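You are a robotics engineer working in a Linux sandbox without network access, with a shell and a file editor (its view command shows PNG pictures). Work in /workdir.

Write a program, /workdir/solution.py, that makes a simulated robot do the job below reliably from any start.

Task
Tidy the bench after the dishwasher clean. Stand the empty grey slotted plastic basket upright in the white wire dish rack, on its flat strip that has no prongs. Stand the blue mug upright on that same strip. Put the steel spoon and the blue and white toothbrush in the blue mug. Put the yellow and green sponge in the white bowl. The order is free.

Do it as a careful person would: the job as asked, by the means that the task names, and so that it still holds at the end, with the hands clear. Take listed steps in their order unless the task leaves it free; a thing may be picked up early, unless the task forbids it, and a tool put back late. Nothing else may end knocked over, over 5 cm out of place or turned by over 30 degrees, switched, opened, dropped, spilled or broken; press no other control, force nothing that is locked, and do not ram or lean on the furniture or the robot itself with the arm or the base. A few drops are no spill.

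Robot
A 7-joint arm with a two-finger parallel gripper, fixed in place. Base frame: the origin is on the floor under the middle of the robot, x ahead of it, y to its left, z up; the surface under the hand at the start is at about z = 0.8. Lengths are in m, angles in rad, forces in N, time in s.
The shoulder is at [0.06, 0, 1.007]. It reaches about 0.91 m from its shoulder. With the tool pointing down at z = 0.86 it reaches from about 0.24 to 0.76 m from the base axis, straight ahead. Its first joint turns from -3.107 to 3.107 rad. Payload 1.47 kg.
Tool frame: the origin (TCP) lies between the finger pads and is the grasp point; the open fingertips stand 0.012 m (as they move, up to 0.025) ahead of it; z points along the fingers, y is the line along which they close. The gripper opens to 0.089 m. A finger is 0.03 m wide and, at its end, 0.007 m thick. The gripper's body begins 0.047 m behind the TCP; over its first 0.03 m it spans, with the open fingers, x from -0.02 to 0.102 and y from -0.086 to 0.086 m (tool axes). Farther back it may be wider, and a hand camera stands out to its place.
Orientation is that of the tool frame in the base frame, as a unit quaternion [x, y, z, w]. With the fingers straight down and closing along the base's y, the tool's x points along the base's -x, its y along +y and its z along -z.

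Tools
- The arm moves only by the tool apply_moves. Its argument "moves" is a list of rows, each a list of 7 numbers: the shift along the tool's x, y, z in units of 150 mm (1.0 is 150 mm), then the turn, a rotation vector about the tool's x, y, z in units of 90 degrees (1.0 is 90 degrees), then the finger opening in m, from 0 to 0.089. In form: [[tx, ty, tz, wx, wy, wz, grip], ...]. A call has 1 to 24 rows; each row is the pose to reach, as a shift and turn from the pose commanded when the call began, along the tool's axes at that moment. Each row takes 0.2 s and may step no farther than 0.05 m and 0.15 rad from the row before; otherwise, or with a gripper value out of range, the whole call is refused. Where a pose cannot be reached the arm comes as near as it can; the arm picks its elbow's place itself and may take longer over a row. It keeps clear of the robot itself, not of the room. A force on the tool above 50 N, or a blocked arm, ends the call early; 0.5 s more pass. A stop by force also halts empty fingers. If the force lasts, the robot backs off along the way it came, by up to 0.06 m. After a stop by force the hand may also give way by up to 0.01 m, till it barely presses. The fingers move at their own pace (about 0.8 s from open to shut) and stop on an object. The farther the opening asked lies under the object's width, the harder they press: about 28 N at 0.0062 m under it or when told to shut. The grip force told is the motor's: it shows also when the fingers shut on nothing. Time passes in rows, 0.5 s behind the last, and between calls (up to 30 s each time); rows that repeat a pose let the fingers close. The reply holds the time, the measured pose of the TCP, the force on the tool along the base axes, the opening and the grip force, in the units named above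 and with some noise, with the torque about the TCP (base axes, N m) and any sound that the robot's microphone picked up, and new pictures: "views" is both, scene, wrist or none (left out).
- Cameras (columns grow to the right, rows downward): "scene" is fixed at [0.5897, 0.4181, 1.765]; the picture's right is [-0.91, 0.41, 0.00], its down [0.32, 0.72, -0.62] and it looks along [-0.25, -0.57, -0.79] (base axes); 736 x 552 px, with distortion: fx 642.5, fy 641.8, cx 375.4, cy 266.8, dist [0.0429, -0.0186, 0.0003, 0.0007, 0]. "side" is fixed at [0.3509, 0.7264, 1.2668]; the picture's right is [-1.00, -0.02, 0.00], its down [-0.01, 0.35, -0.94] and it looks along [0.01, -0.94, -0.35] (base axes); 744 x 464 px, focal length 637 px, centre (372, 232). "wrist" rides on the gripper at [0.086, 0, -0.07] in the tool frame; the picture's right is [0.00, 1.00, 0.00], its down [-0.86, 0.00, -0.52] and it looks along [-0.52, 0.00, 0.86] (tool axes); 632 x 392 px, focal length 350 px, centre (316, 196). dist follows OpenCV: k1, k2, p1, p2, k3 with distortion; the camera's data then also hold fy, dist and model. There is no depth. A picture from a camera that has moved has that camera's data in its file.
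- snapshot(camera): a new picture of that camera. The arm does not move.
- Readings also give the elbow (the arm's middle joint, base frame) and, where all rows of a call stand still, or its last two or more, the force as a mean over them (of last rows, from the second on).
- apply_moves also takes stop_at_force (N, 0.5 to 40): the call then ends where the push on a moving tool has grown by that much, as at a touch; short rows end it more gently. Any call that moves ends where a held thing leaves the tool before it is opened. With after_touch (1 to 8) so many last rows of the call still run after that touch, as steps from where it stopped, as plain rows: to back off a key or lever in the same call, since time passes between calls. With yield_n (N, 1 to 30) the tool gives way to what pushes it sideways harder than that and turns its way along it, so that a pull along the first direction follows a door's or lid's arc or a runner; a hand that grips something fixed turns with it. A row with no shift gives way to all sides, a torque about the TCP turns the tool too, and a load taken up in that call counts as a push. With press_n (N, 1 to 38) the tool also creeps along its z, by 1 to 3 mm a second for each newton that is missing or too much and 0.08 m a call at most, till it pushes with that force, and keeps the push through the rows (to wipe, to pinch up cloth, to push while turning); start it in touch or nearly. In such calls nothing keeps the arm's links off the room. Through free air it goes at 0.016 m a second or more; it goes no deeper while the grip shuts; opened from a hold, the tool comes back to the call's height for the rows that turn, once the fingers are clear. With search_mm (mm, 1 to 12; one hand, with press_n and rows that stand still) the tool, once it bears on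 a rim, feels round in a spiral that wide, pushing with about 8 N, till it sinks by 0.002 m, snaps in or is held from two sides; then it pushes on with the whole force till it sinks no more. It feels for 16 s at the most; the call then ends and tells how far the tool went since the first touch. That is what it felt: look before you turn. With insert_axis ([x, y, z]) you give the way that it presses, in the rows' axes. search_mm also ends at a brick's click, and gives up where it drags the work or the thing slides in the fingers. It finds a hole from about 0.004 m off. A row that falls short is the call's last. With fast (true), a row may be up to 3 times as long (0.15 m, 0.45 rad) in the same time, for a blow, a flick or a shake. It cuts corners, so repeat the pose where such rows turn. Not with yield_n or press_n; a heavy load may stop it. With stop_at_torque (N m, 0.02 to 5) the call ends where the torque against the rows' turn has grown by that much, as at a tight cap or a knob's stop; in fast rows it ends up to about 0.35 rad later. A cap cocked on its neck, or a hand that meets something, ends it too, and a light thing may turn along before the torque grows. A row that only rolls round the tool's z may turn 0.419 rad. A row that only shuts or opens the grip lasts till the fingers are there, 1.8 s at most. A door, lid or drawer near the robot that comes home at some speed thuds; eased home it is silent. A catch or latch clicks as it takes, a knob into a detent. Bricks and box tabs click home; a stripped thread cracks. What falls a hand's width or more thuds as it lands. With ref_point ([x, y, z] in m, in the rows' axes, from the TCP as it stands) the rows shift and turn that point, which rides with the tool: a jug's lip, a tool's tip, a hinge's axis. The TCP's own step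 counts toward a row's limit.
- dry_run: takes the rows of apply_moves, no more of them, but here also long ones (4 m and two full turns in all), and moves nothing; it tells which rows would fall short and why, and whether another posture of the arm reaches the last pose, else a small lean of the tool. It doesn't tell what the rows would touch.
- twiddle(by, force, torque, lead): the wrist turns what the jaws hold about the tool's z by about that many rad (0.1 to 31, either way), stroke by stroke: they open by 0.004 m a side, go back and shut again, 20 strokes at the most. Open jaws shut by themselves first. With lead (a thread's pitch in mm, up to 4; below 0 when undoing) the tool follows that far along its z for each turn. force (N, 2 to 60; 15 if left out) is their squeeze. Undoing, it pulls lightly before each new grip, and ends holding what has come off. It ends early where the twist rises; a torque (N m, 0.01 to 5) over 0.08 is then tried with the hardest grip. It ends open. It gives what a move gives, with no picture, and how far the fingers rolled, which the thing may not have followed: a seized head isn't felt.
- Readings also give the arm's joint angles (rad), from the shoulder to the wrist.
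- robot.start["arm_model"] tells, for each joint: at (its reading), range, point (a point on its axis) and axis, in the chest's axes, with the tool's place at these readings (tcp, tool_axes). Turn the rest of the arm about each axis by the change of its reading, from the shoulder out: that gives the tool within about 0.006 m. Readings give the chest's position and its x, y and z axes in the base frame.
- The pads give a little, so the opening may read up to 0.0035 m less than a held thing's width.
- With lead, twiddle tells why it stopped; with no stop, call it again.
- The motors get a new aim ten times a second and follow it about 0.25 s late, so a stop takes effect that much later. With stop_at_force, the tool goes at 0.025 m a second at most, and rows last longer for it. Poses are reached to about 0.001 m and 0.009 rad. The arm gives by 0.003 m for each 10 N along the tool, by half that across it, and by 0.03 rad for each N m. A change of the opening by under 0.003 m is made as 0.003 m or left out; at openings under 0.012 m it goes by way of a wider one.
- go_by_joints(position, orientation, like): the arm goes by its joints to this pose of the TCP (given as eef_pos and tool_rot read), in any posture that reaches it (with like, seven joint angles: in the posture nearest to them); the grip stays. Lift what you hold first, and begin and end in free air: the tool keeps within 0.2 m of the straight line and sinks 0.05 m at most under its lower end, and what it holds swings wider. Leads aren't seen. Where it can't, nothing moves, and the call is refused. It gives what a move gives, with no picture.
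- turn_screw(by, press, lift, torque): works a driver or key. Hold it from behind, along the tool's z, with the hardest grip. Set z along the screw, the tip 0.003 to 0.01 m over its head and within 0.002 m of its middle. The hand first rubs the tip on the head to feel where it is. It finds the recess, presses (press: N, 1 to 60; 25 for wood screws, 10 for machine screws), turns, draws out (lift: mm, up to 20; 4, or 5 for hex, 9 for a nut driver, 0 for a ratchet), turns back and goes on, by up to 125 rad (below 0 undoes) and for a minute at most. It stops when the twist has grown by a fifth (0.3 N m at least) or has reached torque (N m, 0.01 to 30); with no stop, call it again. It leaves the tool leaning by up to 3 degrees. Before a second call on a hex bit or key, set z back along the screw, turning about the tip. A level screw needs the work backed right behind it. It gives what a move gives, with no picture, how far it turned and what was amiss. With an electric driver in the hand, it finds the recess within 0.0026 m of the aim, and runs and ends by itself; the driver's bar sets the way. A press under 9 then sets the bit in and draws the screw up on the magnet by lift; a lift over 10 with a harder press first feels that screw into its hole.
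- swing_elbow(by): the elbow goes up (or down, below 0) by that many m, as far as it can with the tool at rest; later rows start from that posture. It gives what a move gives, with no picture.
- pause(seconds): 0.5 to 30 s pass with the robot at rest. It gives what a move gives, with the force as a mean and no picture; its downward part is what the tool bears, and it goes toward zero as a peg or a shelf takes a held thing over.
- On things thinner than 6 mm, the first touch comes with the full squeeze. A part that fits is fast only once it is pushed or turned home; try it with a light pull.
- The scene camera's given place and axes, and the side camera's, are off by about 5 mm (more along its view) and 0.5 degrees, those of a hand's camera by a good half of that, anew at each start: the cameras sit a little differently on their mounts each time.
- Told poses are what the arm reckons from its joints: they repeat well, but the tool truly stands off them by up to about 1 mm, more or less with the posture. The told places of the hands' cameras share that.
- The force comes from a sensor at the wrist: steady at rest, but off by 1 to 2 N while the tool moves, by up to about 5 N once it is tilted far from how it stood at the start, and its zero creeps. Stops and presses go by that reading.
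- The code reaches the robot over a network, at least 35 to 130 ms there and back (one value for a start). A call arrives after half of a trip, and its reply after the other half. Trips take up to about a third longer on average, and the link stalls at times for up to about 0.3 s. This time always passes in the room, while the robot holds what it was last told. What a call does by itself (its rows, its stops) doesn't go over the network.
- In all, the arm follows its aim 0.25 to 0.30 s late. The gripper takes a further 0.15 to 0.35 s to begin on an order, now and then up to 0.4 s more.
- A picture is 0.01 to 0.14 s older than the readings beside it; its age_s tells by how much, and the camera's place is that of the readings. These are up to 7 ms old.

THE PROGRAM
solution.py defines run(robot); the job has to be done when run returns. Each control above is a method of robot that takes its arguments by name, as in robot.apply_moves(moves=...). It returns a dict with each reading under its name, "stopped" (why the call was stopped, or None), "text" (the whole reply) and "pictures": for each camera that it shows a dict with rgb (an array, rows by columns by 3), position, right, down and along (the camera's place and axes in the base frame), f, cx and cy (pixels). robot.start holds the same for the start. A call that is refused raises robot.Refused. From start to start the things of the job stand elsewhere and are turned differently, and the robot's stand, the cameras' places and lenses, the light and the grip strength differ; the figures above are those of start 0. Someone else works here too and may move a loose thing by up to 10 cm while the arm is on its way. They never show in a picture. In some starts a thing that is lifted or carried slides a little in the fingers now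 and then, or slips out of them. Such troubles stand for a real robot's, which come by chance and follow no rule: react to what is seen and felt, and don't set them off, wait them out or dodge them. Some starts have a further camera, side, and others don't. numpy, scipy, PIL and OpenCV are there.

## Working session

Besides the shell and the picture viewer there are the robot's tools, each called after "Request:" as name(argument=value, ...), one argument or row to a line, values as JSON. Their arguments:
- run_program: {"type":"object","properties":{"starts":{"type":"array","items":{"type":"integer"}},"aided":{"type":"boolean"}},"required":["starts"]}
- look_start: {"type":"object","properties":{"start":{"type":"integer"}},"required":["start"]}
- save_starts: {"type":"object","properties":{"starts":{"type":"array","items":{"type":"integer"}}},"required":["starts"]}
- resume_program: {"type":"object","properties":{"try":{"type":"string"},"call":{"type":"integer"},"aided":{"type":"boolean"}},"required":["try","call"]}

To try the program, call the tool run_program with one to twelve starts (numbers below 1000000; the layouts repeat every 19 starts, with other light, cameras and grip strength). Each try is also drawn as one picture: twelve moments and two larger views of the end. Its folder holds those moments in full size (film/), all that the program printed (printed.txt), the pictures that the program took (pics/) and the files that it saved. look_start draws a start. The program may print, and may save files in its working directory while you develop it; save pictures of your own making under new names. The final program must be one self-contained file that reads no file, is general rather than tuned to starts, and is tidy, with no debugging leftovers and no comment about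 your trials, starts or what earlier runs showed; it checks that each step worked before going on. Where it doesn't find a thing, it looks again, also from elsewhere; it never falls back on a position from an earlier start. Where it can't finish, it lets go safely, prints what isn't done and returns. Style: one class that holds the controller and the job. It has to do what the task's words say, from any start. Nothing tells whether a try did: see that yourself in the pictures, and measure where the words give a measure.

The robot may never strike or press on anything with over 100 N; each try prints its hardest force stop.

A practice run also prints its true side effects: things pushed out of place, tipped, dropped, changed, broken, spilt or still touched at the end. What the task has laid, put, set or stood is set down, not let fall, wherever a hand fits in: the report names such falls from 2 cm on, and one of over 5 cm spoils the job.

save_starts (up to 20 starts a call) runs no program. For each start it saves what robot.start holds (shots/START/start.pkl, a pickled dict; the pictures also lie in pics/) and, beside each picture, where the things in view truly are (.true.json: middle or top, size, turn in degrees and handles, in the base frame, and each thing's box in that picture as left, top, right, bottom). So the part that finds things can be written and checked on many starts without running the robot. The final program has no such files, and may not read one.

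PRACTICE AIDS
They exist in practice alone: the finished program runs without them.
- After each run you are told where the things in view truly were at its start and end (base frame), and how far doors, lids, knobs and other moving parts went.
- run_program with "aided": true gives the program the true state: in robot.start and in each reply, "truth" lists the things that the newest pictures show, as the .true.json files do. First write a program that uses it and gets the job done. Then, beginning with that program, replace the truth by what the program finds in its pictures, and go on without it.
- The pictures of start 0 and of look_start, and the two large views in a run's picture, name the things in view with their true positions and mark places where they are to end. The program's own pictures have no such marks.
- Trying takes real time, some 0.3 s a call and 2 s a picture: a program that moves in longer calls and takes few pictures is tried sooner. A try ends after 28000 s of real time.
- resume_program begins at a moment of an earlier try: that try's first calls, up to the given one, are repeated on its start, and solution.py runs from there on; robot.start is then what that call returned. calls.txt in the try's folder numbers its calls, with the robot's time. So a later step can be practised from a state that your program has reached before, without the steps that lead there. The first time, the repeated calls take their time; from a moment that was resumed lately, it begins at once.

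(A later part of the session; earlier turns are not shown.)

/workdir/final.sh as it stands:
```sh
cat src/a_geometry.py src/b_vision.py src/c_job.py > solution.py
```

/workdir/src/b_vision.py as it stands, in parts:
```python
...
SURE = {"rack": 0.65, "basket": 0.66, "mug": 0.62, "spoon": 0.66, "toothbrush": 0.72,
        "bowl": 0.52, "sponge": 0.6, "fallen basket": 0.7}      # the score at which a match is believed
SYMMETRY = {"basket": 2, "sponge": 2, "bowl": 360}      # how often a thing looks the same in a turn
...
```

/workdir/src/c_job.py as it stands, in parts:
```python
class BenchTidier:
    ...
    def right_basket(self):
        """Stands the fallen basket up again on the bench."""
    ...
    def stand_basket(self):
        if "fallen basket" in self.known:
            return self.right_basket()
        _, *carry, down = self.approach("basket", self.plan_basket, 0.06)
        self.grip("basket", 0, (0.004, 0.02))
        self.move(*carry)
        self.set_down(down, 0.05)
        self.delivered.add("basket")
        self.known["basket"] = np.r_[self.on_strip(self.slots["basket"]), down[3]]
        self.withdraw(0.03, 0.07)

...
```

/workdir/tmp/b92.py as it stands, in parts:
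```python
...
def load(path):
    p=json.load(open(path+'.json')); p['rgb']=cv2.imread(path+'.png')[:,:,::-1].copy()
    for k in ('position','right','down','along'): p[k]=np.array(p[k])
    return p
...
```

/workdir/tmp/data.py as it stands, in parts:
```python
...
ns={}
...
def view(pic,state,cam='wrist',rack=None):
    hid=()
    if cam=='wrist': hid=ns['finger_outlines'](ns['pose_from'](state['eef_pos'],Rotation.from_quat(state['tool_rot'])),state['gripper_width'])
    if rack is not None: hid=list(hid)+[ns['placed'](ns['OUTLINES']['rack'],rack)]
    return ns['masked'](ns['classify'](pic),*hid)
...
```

```bash
cd /workdir && cat > tmp/fbscore.py <<'E'
import sys,glob; sys.path.insert(0,'/workdir/tmp')
from data import *
def loc(n,v,c):
    return ns['best_of'](ns['refine'](n,v,s) for _,s in ns['search'](n,v,np.r_[c[:2],.8],0.13))
for d in sorted(glob.glob('runs/03[0167]_*')+glob.glob('runs/03[89]_*')+glob.glob('runs/04*')):
    if not os.path.exists(d+'/log.pkl'): continue
    st,log=pickle.load(open(d+'/log.pkl','rb')); last=st; out=[]; nu=nf=0
    for i,(n,k,r) in enumerate(log):
        if 'gripper_width' in r: last=r
        p=r.get('pictures',{}).get('wrist')
        if p is None or abs(last['eef_pos'][2]-1.1)>.004: continue
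        t=[t for t in r.get('truth',[]) if t['name']=='cutlery basket']
        if not t or t[0]['centre'][2]>.9: continue
        c=np.array(t[0]['centre'])
        px=ns['project'](p,c[None])[0]
        if abs(px[0]-316)>70 or abs(px[1]-196)>90: continue
        fallen=t[0].get('tilt',0)>45
        if (nf if fallen else nu)>=2: continue
        nf+=fallen; nu+=not fallen
        v=view(p,last)
        out.append(f"{'FALLEN' if fallen else 'up'} f{loc('fallen basket',v,c)[0]:.2f}/u{loc('basket',v,c)[0]:.2f}")
    print(d[5:],*out,flush=True)
E
timeout 560 python3 tmp/fbscore.py
```

```text
030_start72 up f0.41/u0.95
030_start73 up f0.42/u0.87
030_start76 up f0.45/u0.87
030_start77 up f0.48/u0.89 up f0.46/u0.91
030_start78 up f0.43/u0.93
030_start79 up f0.42/u0.97
030_start80 up f0.44/u0.94
030_start81 up f0.45/u0.93
030_start82 up f0.42/u0.90 up f0.41/u0.84
030_start83 up f0.43/u0.82
030_start84 up f0.45/u0.94
030_start85 up f0.42/u0.94
036_start1007 up f0.42/u0.95
036_start1013 up f0.42/u0.91
036_start1032 up f0.40/u0.91
036_start1046 up f0.47/u0.91
036_start1049 up f0.44/u0.91
036_start1051 up f0.41/u0.84
036_start1060 up f0.44/u0.95
036_start1066 up f0.41/u0.93
036_start1068 up f0.41/u0.86
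036_start1073 up f0.43/u0.98
036_start92 up f0.44/u0.99
036_start94 up f0.43/u0.91
037_start100 up f0.45/u0.87 up f0.45/u0.86
037_start101 up f0.42/u0.91
037_start102 up f0.45/u0.86
037_start103 up f0.48/u0.98 FALLEN f0.93/u0.60 FALLEN f0.90/u0.55
037_start104 up f0.43/u0.96
037_start105 up f0.46/u0.90
037_start106 up f0.45/u0.96
037_start1060 up f0.44/u0.95
037_start107 up f0.46/u0.83
037_start108 up f0.42/u0.90
037_start98 up f0.45/u0.86 up f0.43/u0.86
037_start99 up f0.44/u0.93 up f0.46/u0.89
038_start16 up f0.45/u0.92 up f0.44/u0.93
038_start17 up f0.44/u0.94 up f0.44/u0.92
038_start2 up f0.44/u0.93 up f0.43/u0.93
038_start3 up f0.47/u0.93 up f0.46/u0.93
038_start5 up f0.43/u0.84 up f0.44/u0.85
038_start7 up f0.42/u0.94 up f0.43/u0.95
039_start16 up f0.45/u0.95 up f0.45/u0.94 FALLEN f0.82/u0.60
039_start2 up f0.44/u0.94 up f0.43/u0.93 FALLEN f0.98/u0.65 FALLEN f0.95/u0.55
039_start3 up f0.46/u0.92 up f0.46/u0.92 FALLEN f0.90/u0.59
039_start7 up f0.43/u0.94 up f0.43/u0.95 FALLEN f0.97/u0.66 FALLEN f0.95/u0.60
040_start16 up f0.44/u0.93 up f0.45/u0.93 FALLEN f0.93/u0.60 FALLEN f0.91/u0.51
040_start2 up f0.43/u0.93 up f0.43/u0.94 FALLEN f0.79/u0.56 FALLEN f0.79/u0.59
040_start3 up f0.46/u0.94 up f0.46/u0.93 FALLEN f0.91/u0.59 FALLEN f0.91/u0.55
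040_start7 up f0.43/u0.93 up f0.44/u0.94 FALLEN f0.93/u0.55 FALLEN f0.94/u0.54
041_start11 up f0.48/u0.91 up f0.47/u0.91 FALLEN f0.87/u0.50
041_start2 up f0.43/u0.94 up f0.44/u0.94 FALLEN f0.78/u0.57 FALLEN f0.78/u0.54
041_start5 up f0.44/u0.84 up f0.44/u0.84 FALLEN f0.60/u0.56 FALLEN f0.61/u0.62
```

```bash
cd /workdir && cat > tmp/fbscore2.py <<'E'
import sys,glob; sys.path.insert(0,'/workdir/tmp')
from data import *
def loc(n,v,c):
    return ns['best_of'](ns['refine'](n,v,s) for _,s in ns['search'](n,v,np.r_[c[:2],.8],0.13))
res=[]
for d in sorted(glob.glob('runs/03[067]_*')):
    if not os.path.exists(d+'/log.pkl') or d.endswith('start103'): continue
    st,log=pickle.load(open(d+'/log.pkl','rb')); last=st; cnt=0
    for i,(n,k,r) in enumerate(log):
        if 'gripper_width' in r: last=r
        p=r.get('pictures',{}).get('wrist')
        if p is None or abs(last['eef_pos'][2]-1.1)>.004: continue
        a=np.array(p['along']); c=np.array(p['position'])+a*(.8-p['position'][2])/a[2]
        cnt+=1
        if cnt>9: break
        v=view(p,last)
        for off in ((0,0),(0.09,0),(-0.09,0),(0,.09),(0,-.09))[:5 if cnt<=2 else 1]:
            s,spot=loc('fallen basket',v,c+np.r_[off,0]); res.append((round(s,2),d[5:],i,spot.round(2).tolist()))
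res.sort(reverse=True); print(len(res)); print(*res[:10],sep='\n')
E
timeout 570 python3 tmp/fbscore2.py
```

```text
595
(np.float64(0.52), '030_start80', 57, [0.4, -0.7, 0.8, 4.72])
(np.float64(0.5), '036_start1051', 49, [0.79, -0.07, 0.8, 2.36])
(np.float64(0.5), '036_start1051', 29, [0.79, -0.07, 0.8, 2.38])
(np.float64(0.5), '036_start1051', 23, [0.79, -0.07, 0.8, 2.37])
(np.float64(0.5), '030_start80', 35, [0.4, -0.7, 0.8, 4.72])
(np.float64(0.5), '030_start80', 29, [0.4, -0.7, 0.8, 4.72])
(np.float64(0.49), '036_start1068', 52, [0.39, -0.71, 0.8, 4.7])
(np.float64(0.49), '036_start1066', 26, [0.8, -0.04, 0.8, 2.37])
(np.float64(0.49), '036_start1046', 63, [0.79, -0.08, 0.8, 2.35])
(np.float64(0.49), '036_start1046', 23, [0.79, -0.08, 0.8, 2.35])
```

```bash
cd /workdir && sed -i 's/"fallen basket": 0.7}      # the/"fallen basket": 0.56}     # the/' src/b_vision.py && grep -n '"fallen basket": 0' src/b_vision.py && sh build.sh && sed '/^    done = False/,$d' src/y_drop.py >> solution.py && python3 -c "import solution"
```

```text
177:        "bowl": 0.52, "sponge": 0.6, "fallen basket": 0.56}     # the score at which a match is believed
```

Request:
run_program(
  starts=[5,9,14],
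  aided=true,
)

```text
start 5: the program ran to its end; ended at 480 s after 249 calls; force stops 0; side effects: none; picture: runs/042_start5/film.png
truly, at the start (base frame, m): cutlery basket middle [0.529, -0.252, 0.891], turned -95.0 degrees; drainer top [0.407, -0.62, 0.824], turned -90.0 degrees; used mug middle [0.385, 0.092, 0.847], turned -156.0 degrees; spoon middle [0.369, -0.316, 0.809], turned -4.0 degrees; toothbrush middle [0.324, -0.225, 0.808], turned 19.0 degrees; sponge middle [0.533, -0.118, 0.816]; used cereal bowl middle [0.72, -0.26, 0.834], turned -90.0 degrees
truly, at the end (base frame, m): cutlery basket middle [0.406, -0.662, 0.915], turned -180.0 degrees; drainer top [0.407, -0.62, 0.824], turned -90.0 degrees; used mug middle [0.413, -0.499, 0.871], turned -71.0 degrees; spoon middle [0.405, -0.51, 0.907], turned 80.0 degrees; toothbrush middle [0.408, -0.494, 0.919], turned -96.0 degrees; sponge middle [0.717, -0.26, 0.841]; used cereal bowl middle [0.72, -0.26, 0.834], turned -90.0 degrees; measuring cup middle [0.574, 0.107, 0.828], turned -125.0 degrees
truly, parts that move: kitchen scale tare button slides from 0 (shut) to 2 (open) mm: -0 at the start, -0 to -0 on the way, -0 at the end; spray bottle trigger turns from 0 (shut) to 20 (open) degrees: -0 at the start, -0 to -0 on the way, -0 at the end; left bench drawer slides from 0 (shut) to 420 (open) mm: 0 at the start, 0 to 0 on the way, 0 at the end; right bench drawer slides from 0 (shut) to 420 (open) mm: 0 at the start, 0 to 0 on the way, 0 at the end

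start 9: the program ran to its end; ended at 562 s after 309 calls; force stops 0; side effects: none; picture: runs/042_start9/film.png
truly, at the start (base frame, m): cutlery basket middle [0.552, 0.337, 0.891], turned -50.0 degrees; drainer top [0.726, -0.009, 0.824], turned -45.0 degrees; used mug middle [0.307, 0.248, 0.847], turned 67.0 degrees; spoon middle [0.484, 0.179, 0.809], turned 41.0 degrees; toothbrush middle [0.396, 0.087, 0.808], turned -41.0 degrees; sponge middle [0.439, 0.487, 0.816]; used cereal bowl middle [0.665, 0.508, 0.834], turned 137.0 degrees
truly, at the end (base frame, m): cutlery basket middle [0.755, -0.044, 0.915], turned -135.0 degrees; drainer top [0.726, -0.009, 0.824], turned -45.0 degrees; used mug middle [0.642, 0.086, 0.871], turned -11.0 degrees; spoon middle [0.649, 0.079, 0.907], turned 154.0 degrees; toothbrush middle [0.628, 0.08, 0.919], turned -43.0 degrees; sponge middle [0.664, 0.505, 0.841]; used cereal bowl middle [0.665, 0.508, 0.834], turned 137.0 degrees
truly, parts that move: kitchen scale tare button slides from 0 (shut) to 2 (open) mm: -0 at the start, -0 to -0 on the way, -0 at the end; spray bottle trigger turns from 0 (shut) to 20 (open) degrees: -0 at the start, -0 to -0 on the way, -0 at the end; left bench drawer slides from 0 (shut) to 420 (open) mm: 0 at the start, 0 to 0 on the way, 0 at the end; right bench drawer slides from 0 (shut) to 420 (open) mm: 0 at the start, 0 to 0 on the way, 0 at the end

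start 14: the program ran to its end; ended at 522 s after 290 calls; force stops 0; side effects: none; picture: runs/042_start14/film.png
truly, at the start (base frame, m): cutlery basket middle [0.623, 0.196, 0.891], turned -50.0 degrees; drainer top [0.797, -0.15, 0.824], turned -45.0 degrees; used mug middle [0.441, 0.294, 0.847], turned 77.0 degrees; spoon middle [0.555, 0.038, 0.809], turned 41.0 degrees; toothbrush middle [0.438, 0.133, 0.808], turned 45.0 degrees; sponge middle [0.642, 0.466, 0.816]; used cereal bowl middle [0.764, 0.326, 0.834], turned -45.0 degrees
truly, at the end (base frame, m): cutlery basket middle [0.599, 0.215, 0.891], turned -49.0 degrees; drainer top [0.797, -0.15, 0.824], turned -45.0 degrees; used mug middle [0.718, -0.053, 0.871], turned -1.0 degrees; spoon middle [0.714, -0.075, 0.907], turned 124.0 degrees; toothbrush middle [0.707, -0.059, 0.919], turned -46.0 degrees; sponge middle [0.765, 0.323, 0.841]; used cereal bowl middle [0.764, 0.326, 0.834], turned -45.0 degrees
truly, parts that move: spray bottle trigger turns from 0 (shut) to 20 (open) degrees: -0 at the start, -0 to -0 on the way, -0 at the end; left bench drawer slides from 0 (shut) to 420 (open) mm: 0 at the start, 0 to 0 on the way, 0 at the end; kitchen scale tare button slides from 0 (shut) to 2 (open) mm: -0 at the start, -0 to -0 on the way, -0 at the end; right bench drawer slides from 0 (shut) to 420 (open) mm: 0 at the start, 0 to 0 on the way, 0 at the end
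```

```bash
cd /workdir && sh final.sh && for d in runs/042_*; do echo $d; grep -E 'TIP|TROUBLE|Not done|grip|fallen basket' $d/debug.txt | cut -c1-150; done
```

```text
runs/042_start14
[7 t=29] match fallen basket 0.13 0.46 [0.628 0.18  0.8   3.834]  z=1.10
[17 t=44] grip basket 0.0096 27.7
[17 t=44] TIP away
[23 t=56] TIPPED ([0.575, 0.238, 0.845], 90)
[23 t=56] TROUBLE the basket slipped from the fingers | None [ 0.548  0.231  1.084  1.26   0.434 -0.979]
[34 t=77] match fallen basket 0.13 0.80 [0.606 0.212 0.8   0.77 ]  z=1.10
[34 t=77] TROUBLE the basket has fallen where the hand cannot stand it up | None [ 0.588  0.179  1.101  0.329  0.537 -0.005]
[44 t=94] match fallen basket 0.13 0.84 [0.606 0.212 0.8   0.773]  z=1.10
[44 t=94] TROUBLE the basket has fallen where the hand cannot stand it up | None [0.57  0.198 1.099 0.364 0.534 0.003]
[54 t=112] match fallen basket 0.13 0.84 [0.606 0.212 0.8   0.777]  z=1.10
[54 t=112] TROUBLE the basket has fallen where the hand cannot stand it up | None [0.57  0.198 1.1   0.377 0.538 0.002]
[64 t=129] match fallen basket 0.13 0.85 [0.606 0.212 0.8   0.777]  z=1.10
[64 t=129] TROUBLE the basket has fallen where the hand cannot stand it up | None [ 0.569  0.198  1.1    0.378  0.54  -0.   ]
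[74 t=146] match fallen basket 0.13 0.84 [0.606 0.212 0.8   0.77 ]  z=1.10
[88 t=175] grip mug 0.0077 28.1
[117 t=232] grip sponge 0.0444 8.0
[145 t=277] grip spoon 0.0113 28.7
[172 t=324] grip toothbrush 0.0101 28.0
[193 t=367] match fallen basket 0.13 0.91 [0.609 0.21  0.8   0.766]  z=1.10
[197 t=372] match fallen basket 0.13 0.81 [0.604 0.211 0.8   0.743]  z=0.99
[199 t=377] match fallen basket 0.13 0.47 [0.603 0.208 0.8   0.796]  z=0.89
[201 t=382] grip basket 0.0096 28.0
[215 t=414] match fallen basket 0.13 0.47 [0.606 0.22  0.8   3.849]  z=1.10
[218 t=416] TROUBLE no way within the arm's reach | None [ 0.573  0.196  1.1    0.375  0.543 -0.004]
[228 t=433] match fallen basket 0.13 0.46 [0.604 0.222 0.8   3.857]  z=1.10
[231 t=436] TROUBLE no way within the arm's reach | None [0.563 0.199 1.1   0.371 0.54  0.002]
[241 t=455] match fallen basket 0.13 0.46 [0.606 0.22  0.8   3.853]  z=1.10
[244 t=457] TROUBLE no way within the arm's reach | None [ 0.564  0.196  1.1    0.37   0.542 -0.   ]
[254 t=476] match fallen basket 0.13 0.46 [0.611 0.214 0.8   0.707]  z=1.10
[257 t=478] TROUBLE no way within the arm's reach | None [0.564 0.196 1.1   0.37  0.548 0.001]
[267 t=494] match fallen basket 0.13 0.46 [0.605 0.221 0.8   3.849]  z=1.10
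Not done: the basket on the rack's strip (no way within the arm's reach).
runs/042_start5
[7 t=30] match fallen basket 0.13 0.45 [ 0.536 -0.263  0.8    3.057]  z=1.10
[17 t=46] grip basket 0.0096 27.9
[17 t=46] TIP toward rack
[23 t=58] TIPPED ([0.525, -0.305, 0.845], 90)
[23 t=58] TROUBLE the basket slipped from the fingers | None [ 0.496 -0.324  1.089 -0.478  0.322  0.914]
[34 t=76] match fallen basket 0.13 0.93 [ 0.528 -0.272  0.8    3.02 ]  z=1.10
[37 t=80] match fallen basket 0.13 0.48 [ 0.53  -0.272  0.8    3.028]  z=0.99
[40 t=84] match fallen basket 0.13 0.93 [ 0.529 -0.272  0.8    3.028]  z=1.10
[43 t=88] match fallen basket 0.13 0.47 [ 0.531 -0.272  0.8    3.031]  z=1.00
[52 t=106] match fallen basket 0.13 0.87 [ 0.541 -0.196  0.8    3.031]  z=1.10
[55 t=109] match fallen basket 0.13 0.98 [ 0.538 -0.194  0.8    3.028]  z=1.10
[58 t=113] match fallen basket 0.13 0.51 [ 0.539 -0.194  0.8    3.046]  z=1.01
[60 t=118] match fallen basket 0.13 0.33 [ 0.539 -0.194  0.8    3.031]  z=0.90
[64 t=123] match fallen basket 0.13 0.98 [ 0.538 -0.194  0.8    3.031]  z=1.10
[67 t=127] match fallen basket 0.13 0.51 [ 0.542 -0.194  0.8    3.031]  z=1.01
[70 t=137] grip basket 0.0096 28.1
[84 t=170] match fallen basket 0.13 0.45 [ 0.525 -0.218  0.8    3.023]  z=1.10
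[94 t=185] grip basket 0.0096 27.9
[121 t=243] grip mug 0.0079 27.2
[150 t=304] grip sponge 0.0446 9.3
[180 t=356] grip spoon 0.0112 27.5
[208 t=408] grip toothbrush 0.0096 28.1
runs/042_start9
[16 t=45] grip basket 0.0097 24.8
[16 t=45] TIP toward rack
[22 t=57] TIPPED ([0.591, 0.297, 0.845], 90)
[22 t=57] TROUBLE the basket slipped from the fingers | None [0.587 0.262 1.093 0.498 0.158 0.861]
[32 t=73] match fallen basket 0.13 0.92 [0.567 0.32  0.8   3.8  ]  z=1.10
[35 t=77] match fallen basket 0.13 0.39 [0.567 0.318 0.8   3.805]  z=0.99
[38 t=81] match fallen basket 0.13 0.91 [0.569 0.323 0.8   3.804]  z=1.10
[41 t=86] match fallen basket 0.13 0.41 [0.569 0.322 0.8   3.831]  z=1.00
[50 t=104] match fallen basket 0.13 0.90 [0.518 0.383 0.8   3.804]  z=1.10
[53 t=106] match fallen basket 0.13 1.01 [0.52  0.386 0.8   3.808]  z=1.10
[56 t=111] match fallen basket 0.13 0.57 [0.521 0.386 0.8   3.801]  z=1.01
[58 t=117] match fallen basket 0.13 0.36 [0.52  0.385 0.8   3.812]  z=0.90
[60 t=121] grip basket 0.0097 24.6
[75 t=156] match fallen basket 0.13 0.44 [0.529 0.358 0.8   3.794]  z=1.10
[85 t=170] grip basket 0.0097 24.9
[112 t=223] grip mug 0.0076 24.5
[138 t=276] grip sponge 0.0447 8.1
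[167 t=323] grip spoon 0.0105 24.8
[169 t=327] TROUBLE the spoon slipped from the fingers | None [ 0.422  0.215  0.9   -1.779  0.481  0.003]
[189 t=365] grip spoon 0.0107 24.9
[192 t=373] TROUBLE the spoon slipped from the fingers | None [ 0.525  0.213  1.087 -0.443  1.398  0.003]
[222 t=415] grip spoon 0.0092 24.6
[241 t=453] grip spoon 0.0107 24.7
[268 t=500] grip toothbrush 0.0105 25.0
```

```bash
cd /workdir && python3 - <<'E'
p='src/c_job.py'; s=open(p).read()
s=s.replace('''        if "fallen basket" in self.known:
            return self.right_basket()
''','''        if "fallen basket" in self.known:
            self.right_basket()
            return
''')
open(p,'w').write(s)
E
sh final.sh && python3 -c "import solution" && cp -r src src_043 && cp solution.py tmp/solution_043.py && wc -l solution.py && awk '{ if (length($0)>m) m=length($0) } END {print "longest", m}' solution.py && awk 'length($0)>104 {print FILENAME": "FNR": "length($0)}' solution.py; grep -nE 'truth|pickle|open\(|debug|Aided|print\(|start [0-9]|^class |^import|^from' solution.py; python3 -m pyflakes solution.py 2>&1 | head -3
python3 - <<'E'
import ast,re
s=open('/workdir/solution.py').read(); t=ast.parse(s)
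names=[n.name for n in ast.walk(t) if isinstance(n,ast.FunctionDef)]+[x.id for n in t.body if isinstance(n,ast.Assign) for x in ast.walk(n.targets[0]) if isinstance(x,ast.Name)]
print('unused:',[n for n in names if len(re.findall(r'\b'+n+r'\b',s))<2])
E
md5sum solution.py
```

```text
1305 solution.py
longest 109
solution.py: 414: 105
solution.py: 947: 106
solution.py: 950: 109
13:import contextlib
14:import itertools
16:import cv2
17:import numpy as np
18:from scipy.spatial.distance import cdist
19:from scipy.spatial.transform import Rotation
530:class BenchTidier:
1301:                print(f"Not done: the {name} {place} ({trouble}).")
python3.13: No module named pyflakes
unused: ['run', '__init__']
2e43fe46d433a6be4977765c25bd82e5  solution.py
```

Request:
run_program(
  starts=[109,110,111,112,113,114,115,116,117,118,119,120],
)

```text
start 109: the program ran to its end; ended at 329 s after 174 calls; force stops 0; side effects: none; picture: runs/043_start109/film.png
truly, at the start (base frame, m): cutlery basket middle [0.623, 0.196, 0.891], turned -50.0 degrees; drainer top [0.797, -0.15, 0.824], turned -45.0 degrees; used mug middle [0.441, 0.294, 0.847], turned 77.0 degrees; spoon middle [0.555, 0.038, 0.809], turned 41.0 degrees; toothbrush middle [0.438, 0.133, 0.808], turned 45.0 degrees; sponge middle [0.642, 0.466, 0.816]; used cereal bowl middle [0.764, 0.326, 0.834], turned -45.0 degrees
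truly, at the end (base frame, m): cutlery basket middle [0.824, -0.179, 0.915], turned -135.0 degrees; drainer top [0.797, -0.15, 0.824], turned -45.0 degrees; used mug middle [0.712, -0.053, 0.871], turned -6.0 degrees; spoon middle [0.701, -0.077, 0.907], turned 111.0 degrees; toothbrush middle [0.701, -0.058, 0.919], turned -55.0 degrees; sponge middle [0.758, 0.326, 0.841]; used cereal bowl middle [0.764, 0.326, 0.834], turned -45.0 degrees
truly, parts that move: spray bottle trigger turns from 0 (shut) to 20 (open) degrees: -0 at the start, -0 to -0 on the way, -0 at the end; left bench drawer slides from 0 (shut) to 420 (open) mm: 0 at the start, 0 to 0 on the way, 0 at the end; kitchen scale tare button slides from 0 (shut) to 2 (open) mm: -0 at the start, -0 to -0 on the way, -0 at the end; right bench drawer slides from 0 (shut) to 420 (open) mm: 0 at the start, 0 to 0 on the way, 0 at the end

start 110: the program ran to its end; ended at 392 s after 188 calls; force stops 0; side effects: none; picture: runs/043_start110/film.png
truly, at the start (base frame, m): cutlery basket middle [0.579, 0.148, 0.891], turned -95.0 degrees; drainer top [0.47, -0.228, 0.824], turned -86.0 degrees; used mug middle [0.435, 0.449, 0.847], turned 96.0 degrees; spoon middle [0.419, 0.084, 0.809], turned -4.0 degrees; toothbrush middle [0.29, 0.211, 0.808], turned -86.0 degrees; sponge middle [0.556, 0.332, 0.816]; used cereal bowl middle [0.77, 0.14, 0.834], turned -90.0 degrees
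truly, at the end (base frame, m): cutlery basket middle [0.466, -0.157, 0.915], turned -177.0 degrees; drainer top [0.47, -0.228, 0.824], turned -86.0 degrees; used mug middle [0.481, -0.325, 0.871], turned 53.0 degrees; spoon middle [0.496, -0.329, 0.907], turned -169.0 degrees; toothbrush middle [0.481, -0.334, 0.918], turned 13.0 degrees; sponge middle [0.771, 0.142, 0.841]; used cereal bowl middle [0.77, 0.14, 0.834], turned -90.0 degrees; dish rack middle [0.553, -0.222, 0.863], turned -86.0 degrees
truly, parts that move: kitchen scale tare button slides from 0 (shut) to 2 (open) mm: -0 at the start, -0 to -0 on the way, -0 at the end; spray bottle trigger turns from 0 (shut) to 20 (open) degrees: -0 at the start, -0 to -0 on the way, -0 at the end; left bench drawer slides from 0 (shut) to 420 (open) mm: 0 at the start, 0 to 0 on the way, 0 at the end; right bench drawer slides from 0 (shut) to 420 (open) mm: 0 at the start, 0 to 0 on the way, 0 at the end

start 111: the program ran to its end; ended at 349 s after 171 calls; force stops 0; side effects: none; picture: runs/043_start111/film.png
truly, at the start (base frame, m): cutlery basket middle [0.529, -0.202, 0.891], turned -95.0 degrees; drainer top [0.407, -0.57, 0.824], turned -90.0 degrees; used mug middle [0.368, -0.001, 0.847], turned -108.0 degrees; spoon middle [0.369, -0.266, 0.809], turned -4.0 degrees; toothbrush middle [0.259, -0.094, 0.808], turned -108.0 degrees; sponge middle [0.741, 0.001, 0.816]; used cereal bowl middle [0.72, -0.21, 0.834], turned -90.0 degrees
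truly, at the end (base frame, m): cutlery basket middle [0.407, -0.613, 0.915], turned -180.0 degrees; drainer top [0.407, -0.57, 0.824], turned -90.0 degrees; used mug middle [0.415, -0.444, 0.871], turned -67.0 degrees; spoon middle [0.39, -0.447, 0.908], turned 59.0 degrees; toothbrush middle [0.408, -0.437, 0.92], turned -100.0 degrees; sponge middle [0.718, -0.208, 0.841]; used cereal bowl middle [0.72, -0.21, 0.834], turned -90.0 degrees; measuring cup middle [0.574, 0.157, 0.828], turned -125.0 degrees; lid middle [0.87, -0.1, 1.027], turned -90.0 degrees
truly, parts that move: kitchen scale tare button slides from 0 (shut) to 2 (open) mm: -0 at the start, -0 to -0 on the way, -0 at the end; spray bottle trigger turns from 0 (shut) to 20 (open) degrees: -0 at the start, -0 to -0 on the way, -0 at the end; left bench drawer slides from 0 (shut) to 420 (open) mm: 0 at the start, 0 to 0 on the way, 0 at the end; right bench drawer slides from 0 (shut) to 420 (open) mm: 0 at the start, 0 to 0 on the way, 0 at the end

start 112: the program ran to its end; ended at 335 s after 169 calls; force stops 0; side effects: none; picture: runs/043_start112/film.png
truly, at the start (base frame, m): cutlery basket middle [0.529, -0.152, 0.891], turned -95.0 degrees; drainer top [0.407, -0.52, 0.824], turned -90.0 degrees; used mug middle [0.296, -0.049, 0.847], turned -98.0 degrees; spoon middle [0.369, -0.216, 0.809], turned -4.0 degrees; toothbrush middle [0.296, -0.154, 0.808], turned -9.0 degrees; sponge middle [0.628, 0.037, 0.816]; used cereal bowl middle [0.72, -0.16, 0.834], turned -90.0 degrees; dish rack middle [0.49, -0.52, 0.863], turned -90.0 degrees
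truly, at the end (base frame, m): cutlery basket middle [0.405, -0.564, 0.915], turned -180.0 degrees; drainer top [0.407, -0.52, 0.824], turned -90.0 degrees; used mug middle [0.413, -0.391, 0.871], turned -62.0 degrees; spoon middle [0.384, -0.395, 0.908], turned 62.0 degrees; toothbrush middle [0.401, -0.383, 0.92], turned -96.0 degrees; sponge middle [0.717, -0.159, 0.841]; used cereal bowl middle [0.72, -0.16, 0.834], turned -90.0 degrees; lid middle [0.87, -0.05, 1.027], turned -90.0 degrees
truly, parts that move: kitchen scale tare button slides from 0 (shut) to 2 (open) mm: -0 at the start, -0 to -0 on the way, -0 at the end; spray bottle trigger turns from 0 (shut) to 20 (open) degrees: -0 at the start, -0 to -0 on the way, -0 at the end; left bench drawer slides from 0 (shut) to 420 (open) mm: 0 at the start, 0 to 0 on the way, 0 at the end; right bench drawer slides from 0 (shut) to 420 (open) mm: 0 at the start, 0 to 0 on the way, 0 at the end

start 113: the program ran to its end; ended at 335 s after 169 calls; force stops 0; side effects: none; picture: runs/043_start113/film.png
truly, at the start (base frame, m): cutlery basket middle [0.529, -0.252, 0.891], turned -95.0 degrees; drainer top [0.407, -0.62, 0.824], turned -90.0 degrees; used mug middle [0.352, 0.038, 0.847], turned 55.0 degrees; spoon middle [0.369, -0.316, 0.809], turned -4.0 degrees; toothbrush middle [0.288, -0.123, 0.808], turned 14.0 degrees; sponge middle [0.581, -0.067, 0.816]; used cereal bowl middle [0.72, -0.26, 0.834], turned -90.0 degrees; measuring cup middle [0.574, 0.107, 0.828], turned -125.0 degrees
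truly, at the end (base frame, m): cutlery basket middle [0.406, -0.661, 0.915], turned 180.0 degrees; drainer top [0.407, -0.62, 0.824], turned -90.0 degrees; used mug middle [0.42, -0.479, 0.871], turned -66.0 degrees; spoon middle [0.397, -0.484, 0.908], turned 52.0 degrees; toothbrush middle [0.419, -0.477, 0.919], turned -93.0 degrees; sponge middle [0.718, -0.257, 0.841]; used cereal bowl middle [0.72, -0.26, 0.834], turned -90.0 degrees; measuring cup middle [0.574, 0.107, 0.828], turned -125.0 degrees
truly, parts that move: kitchen scale tare button slides from 0 (shut) to 2 (open) mm: -0 at the start, -0 to -0 on the way, -0 at the end; spray bottle trigger turns from 0 (shut) to 20 (open) degrees: -0 at the start, -0 to -0 on the way, -0 at the end; left bench drawer slides from 0 (shut) to 420 (open) mm: 0 at the start, 0 to 0 on the way, 0 at the end; right bench drawer slides from 0 (shut) to 420 (open) mm: 0 at the start, 0 to 0 on the way, 0 at the end

start 114: the program ran to its end; ended at 1004 s after 429 calls; force stops 0; side effects: none; picture: runs/043_start114/film.png
truly, at the start (base frame, m): cutlery basket middle [0.529, -0.202, 0.891], turned -95.0 degrees; drainer top [0.407, -0.57, 0.824], turned -90.0 degrees; used mug middle [0.349, 0.114, 0.847], turned -55.0 degrees; spoon middle [0.369, -0.266, 0.809], turned -4.0 degrees; toothbrush middle [0.309, -0.174, 0.808], turned -27.0 degrees; sponge middle [0.558, -0.043, 0.816]; used cereal bowl middle [0.718, -0.065, 0.834], turned 175.0 degrees; measuring cup middle [0.574, 0.157, 0.828], turned -125.0 degrees
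truly, at the end (base frame, m): cutlery basket middle [0.529, -0.202, 0.891], turned -95.0 degrees; drainer top [0.407, -0.57, 0.824], turned -90.0 degrees; used mug middle [0.349, 0.114, 0.847], turned -55.0 degrees; spoon middle [0.369, -0.266, 0.809], turned -4.0 degrees; toothbrush middle [0.309, -0.174, 0.808], turned -27.0 degrees; sponge middle [0.558, -0.043, 0.816]; used cereal bowl middle [0.718, -0.065, 0.834], turned 175.0 degrees; measuring cup middle [0.574, 0.157, 0.828], turned -125.0 degrees; lid middle [0.87, -0.1, 1.027], turned -90.0 degrees; mug middle [0.83, -0.15, 1.427], turned -140.0 degrees
truly, parts that move: kitchen scale tare button slides from 0 (shut) to 2 (open) mm: -0 at the start, -0 to -0 on the way, -0 at the end; spray bottle trigger turns from 0 (shut) to 20 (open) degrees: -0 at the start, -0 to -0 on the way, -0 at the end
Not done: the basket on the rack's strip (the rack is nowhere to be seen).
Not done: the mug on the rack's strip (the rack is nowhere to be seen).
Not done: the sponge in the bowl (the bowl is nowhere to be seen).
Not done: the spoon in the mug (the mug is nowhere to be seen).
Not done: the toothbrush in the mug (the mug is nowhere to be seen).

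start 115: the program ran to its end; ended at 476 s after 241 calls; force stops 0; side effects: none; picture: runs/043_start115/film.png
truly, at the start (base frame, m): cutlery basket middle [0.587, 0.302, 0.891], turned -50.0 degrees; drainer top [0.761, -0.044, 0.824], turned -45.0 degrees; used mug middle [0.22, 0.321, 0.847], turned -85.0 degrees; spoon middle [0.52, 0.144, 0.809], turned 41.0 degrees; toothbrush middle [0.386, 0.184, 0.808], turned -44.0 degrees; sponge middle [0.534, 0.523, 0.816]; used cereal bowl middle [0.726, 0.466, 0.834], turned -45.0 degrees
truly, at the end (base frame, m): cutlery basket middle [0.792, -0.079, 0.915], turned -135.0 degrees; used mug middle [0.678, 0.05, 0.871], turned -18.0 degrees; spoon middle [0.648, 0.016, 0.884], turned -16.0 degrees; toothbrush middle [0.675, 0.04, 0.912], turned -43.0 degrees; sponge middle [0.722, 0.463, 0.842]; used cereal bowl middle [0.726, 0.466, 0.834], turned -45.0 degrees
truly, parts that move: kitchen scale tare button slides from 0 (shut) to 2 (open) mm: -0 at the start, -0 to -0 on the way, -0 at the end; spray bottle trigger turns from 0 (shut) to 20 (open) degrees: -0 at the start, -0 to -0 on the way, -0 at the end; left bench drawer slides from 0 (shut) to 420 (open) mm: 0 at the start, 0 to 0 on the way, 0 at the end; right bench drawer slides from 0 (shut) to 420 (open) mm: 0 at the start, 0 to 0 on the way, 0 at the end

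start 116: the program ran to its end; ended at 317 s after 167 calls; force stops 0; side effects: none; picture: runs/043_start116/film.png
truly, at the start (base frame, m): cutlery basket middle [0.623, 0.337, 0.891], turned -50.0 degrees; drainer top [0.797, -0.009, 0.824], turned -45.0 degrees; used mug middle [0.281, 0.442, 0.847], turned -5.0 degrees; spoon middle [0.555, 0.179, 0.809], turned 41.0 degrees; toothbrush middle [0.451, 0.204, 0.808], turned 71.0 degrees; sponge middle [0.578, 0.451, 0.816]; used cereal bowl middle [0.763, 0.467, 0.834], turned -45.0 degrees
truly, at the end (base frame, m): cutlery basket middle [0.825, -0.039, 0.915], turned -135.0 degrees; drainer top [0.797, -0.009, 0.824], turned -45.0 degrees; used mug middle [0.71, 0.086, 0.871], turned -28.0 degrees; spoon middle [0.702, 0.068, 0.907], turned 112.0 degrees; toothbrush middle [0.719, 0.095, 0.916], turned -32.0 degrees; sponge middle [0.769, 0.47, 0.842]; used cereal bowl middle [0.763, 0.467, 0.834], turned -45.0 degrees
truly, parts that move: spray bottle trigger turns from 0 (shut) to 20 (open) degrees: -0 at the start, -0 to -0 on the way, -0 at the end; left bench drawer slides from 0 (shut) to 420 (open) mm: 0 at the start, 0 to 0 on the way, 0 at the end; kitchen scale tare button slides from 0 (shut) to 2 (open) mm: -0 at the start, -0 to -0 on the way, -0 at the end; right bench drawer slides from 0 (shut) to 420 (open) mm: 0 at the start, 0 to 0 on the way, 0 at the end

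start 117: the program ran to its end; ended at 345 s after 174 calls; force stops 0; side effects: none; picture: runs/043_start117/film.png
truly, at the start (base frame, m): cutlery basket middle [0.552, 0.337, 0.891], turned -50.0 degrees; drainer top [0.726, -0.009, 0.824], turned -45.0 degrees; used mug middle [0.201, 0.445, 0.847], turned -97.0 degrees; spoon middle [0.484, 0.179, 0.809], turned 41.0 degrees; toothbrush middle [0.376, 0.39, 0.808], turned 67.0 degrees; sponge middle [0.551, 0.556, 0.816]; used cereal bowl middle [0.693, 0.467, 0.834], turned -45.0 degrees
truly, at the end (base frame, m): cutlery basket middle [0.755, -0.039, 0.915], turned -135.0 degrees; drainer top [0.726, -0.009, 0.824], turned -45.0 degrees; used mug middle [0.642, 0.085, 0.871], turned -23.0 degrees; spoon middle [0.639, 0.069, 0.907], turned 125.0 degrees; toothbrush middle [0.634, 0.087, 0.919], turned -42.0 degrees; sponge middle [0.689, 0.467, 0.841]; used cereal bowl middle [0.693, 0.467, 0.834], turned -45.0 degrees
truly, parts that move: kitchen scale tare button slides from 0 (shut) to 2 (open) mm: -0 at the start, -0 to -0 on the way, -0 at the end; spray bottle trigger turns from 0 (shut) to 20 (open) degrees: -0 at the start, -0 to -0 on the way, -0 at the end; left bench drawer slides from 0 (shut) to 420 (open) mm: 0 at the start, 0 to 0 on the way, 0 at the end; right bench drawer slides from 0 (shut) to 420 (open) mm: 0 at the start, 0 to 0 on the way, 0 at the end

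start 118: the program ran to its end; ended at 332 s after 174 calls; force stops 0; side effects: none; picture: runs/043_start118/film.png
truly, at the start (base frame, m): cutlery basket middle [0.529, -0.302, 0.891], turned -95.0 degrees; drainer top [0.407, -0.67, 0.824], turned -90.0 degrees; used mug middle [0.323, -0.04, 0.847], turned -75.0 degrees; spoon middle [0.369, -0.366, 0.809], turned -4.0 degrees; toothbrush middle [0.287, -0.189, 0.808], turned 11.0 degrees; sponge middle [0.586, -0.184, 0.816]; used cereal bowl middle [0.74, -0.229, 0.834], turned -83.0 degrees
truly, at the end (base frame, m): cutlery basket middle [0.407, -0.71, 0.915], turned -180.0 degrees; drainer top [0.407, -0.67, 0.824], turned -90.0 degrees; used mug middle [0.421, -0.538, 0.871], turned -65.0 degrees; spoon middle [0.394, -0.542, 0.908], turned 54.0 degrees; toothbrush middle [0.417, -0.534, 0.92], turned -95.0 degrees; sponge middle [0.743, -0.227, 0.841]; used cereal bowl middle [0.74, -0.229, 0.834], turned -83.0 degrees; measuring cup middle [0.574, 0.057, 0.828], turned -125.0 degrees; baking soda lid middle [0.8, 0.08, 0.895], turned -90.0 degrees
truly, parts that move: spray bottle trigger turns from 0 (shut) to 20 (open) degrees: -0 at the start, -0 to -0 on the way, -0 at the end; kitchen scale tare button slides from 0 (shut) to 2 (open) mm: -0 at the start, -0 to -0 on the way, -0 at the end

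start 119: the program ran to its end; ended at 336 s after 183 calls; force stops 0; side effects: none; picture: runs/043_start119/film.png
truly, at the start (base frame, m): cutlery basket middle [0.529, -0.252, 0.891], turned -95.0 degrees; drainer top [0.407, -0.62, 0.824], turned -90.0 degrees; used mug middle [0.385, 0.092, 0.847], turned -156.0 degrees; spoon middle [0.369, -0.316, 0.809], turned -4.0 degrees; toothbrush middle [0.324, -0.225, 0.808], turned 19.0 degrees; sponge middle [0.533, -0.118, 0.816]; used cereal bowl middle [0.72, -0.26, 0.834], turned -90.0 degrees; measuring cup middle [0.574, 0.107, 0.828], turned -125.0 degrees
truly, at the end (base frame, m): cutlery basket middle [0.405, -0.664, 0.915], turned -180.0 degrees; drainer top [0.407, -0.62, 0.824], turned -90.0 degrees; used mug middle [0.413, -0.491, 0.871], turned -64.0 degrees; spoon middle [0.397, -0.501, 0.907], turned 78.0 degrees; toothbrush middle [0.403, -0.486, 0.919], turned -95.0 degrees; sponge middle [0.718, -0.259, 0.841]; used cereal bowl middle [0.72, -0.26, 0.834], turned -90.0 degrees; measuring cup middle [0.574, 0.107, 0.828], turned -125.0 degrees
truly, parts that move: kitchen scale tare button slides from 0 (shut) to 2 (open) mm: -0 at the start, -0 to -0 on the way, -0 at the end; spray bottle trigger turns from 0 (shut) to 20 (open) degrees: -0 at the start, -0 to -0 on the way, -0 at the end; left bench drawer slides from 0 (shut) to 420 (open) mm: 0 at the start, 0 to 0 on the way, 0 at the end; right bench drawer slides from 0 (shut) to 420 (open) mm: 0 at the start, 0 to 0 on the way, 0 at the end

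start 120: the program ran to its end; ended at 334 s after 173 calls; force stops 0; side effects: none; picture: runs/043_start120/film.png
truly, at the start (base frame, m): cutlery basket middle [0.588, 0.302, 0.891], turned -50.0 degrees; drainer top [0.761, -0.045, 0.824], turned -45.0 degrees; used mug middle [0.334, 0.317, 0.847], turned -77.0 degrees; spoon middle [0.52, 0.144, 0.809], turned 41.0 degrees; toothbrush middle [0.42, 0.128, 0.808], turned 61.0 degrees; sponge middle [0.499, 0.339, 0.816]; used cereal bowl middle [0.757, 0.423, 0.834], turned -133.0 degrees; measuring cup middle [0.366, 0.587, 0.828], turned -80.0 degrees
truly, at the end (base frame, m): cutlery basket middle [0.792, -0.074, 0.915], turned -135.0 degrees; drainer top [0.761, -0.045, 0.824], turned -45.0 degrees; used mug middle [0.676, 0.052, 0.871], turned -24.0 degrees; spoon middle [0.671, 0.035, 0.907], turned 114.0 degrees; toothbrush middle [0.685, 0.065, 0.916], turned -25.0 degrees; sponge middle [0.755, 0.423, 0.841]; used cereal bowl middle [0.757, 0.423, 0.834], turned -133.0 degrees
truly, parts that move: kitchen scale tare button slides from 0 (shut) to 2 (open) mm: -0 at the start, -0 to -0 on the way, -0 at the end; spray bottle trigger turns from 0 (shut) to 20 (open) degrees: -0 at the start, -0 to -0 on the way, -0 at the end; left bench drawer slides from 0 (shut) to 420 (open) mm: 0 at the start, 0 to 0 on the way, 0 at the end; right bench drawer slides from 0 (shut) to 420 (open) mm: 0 at the start, 0 to 0 on the way, 0 at the end
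```

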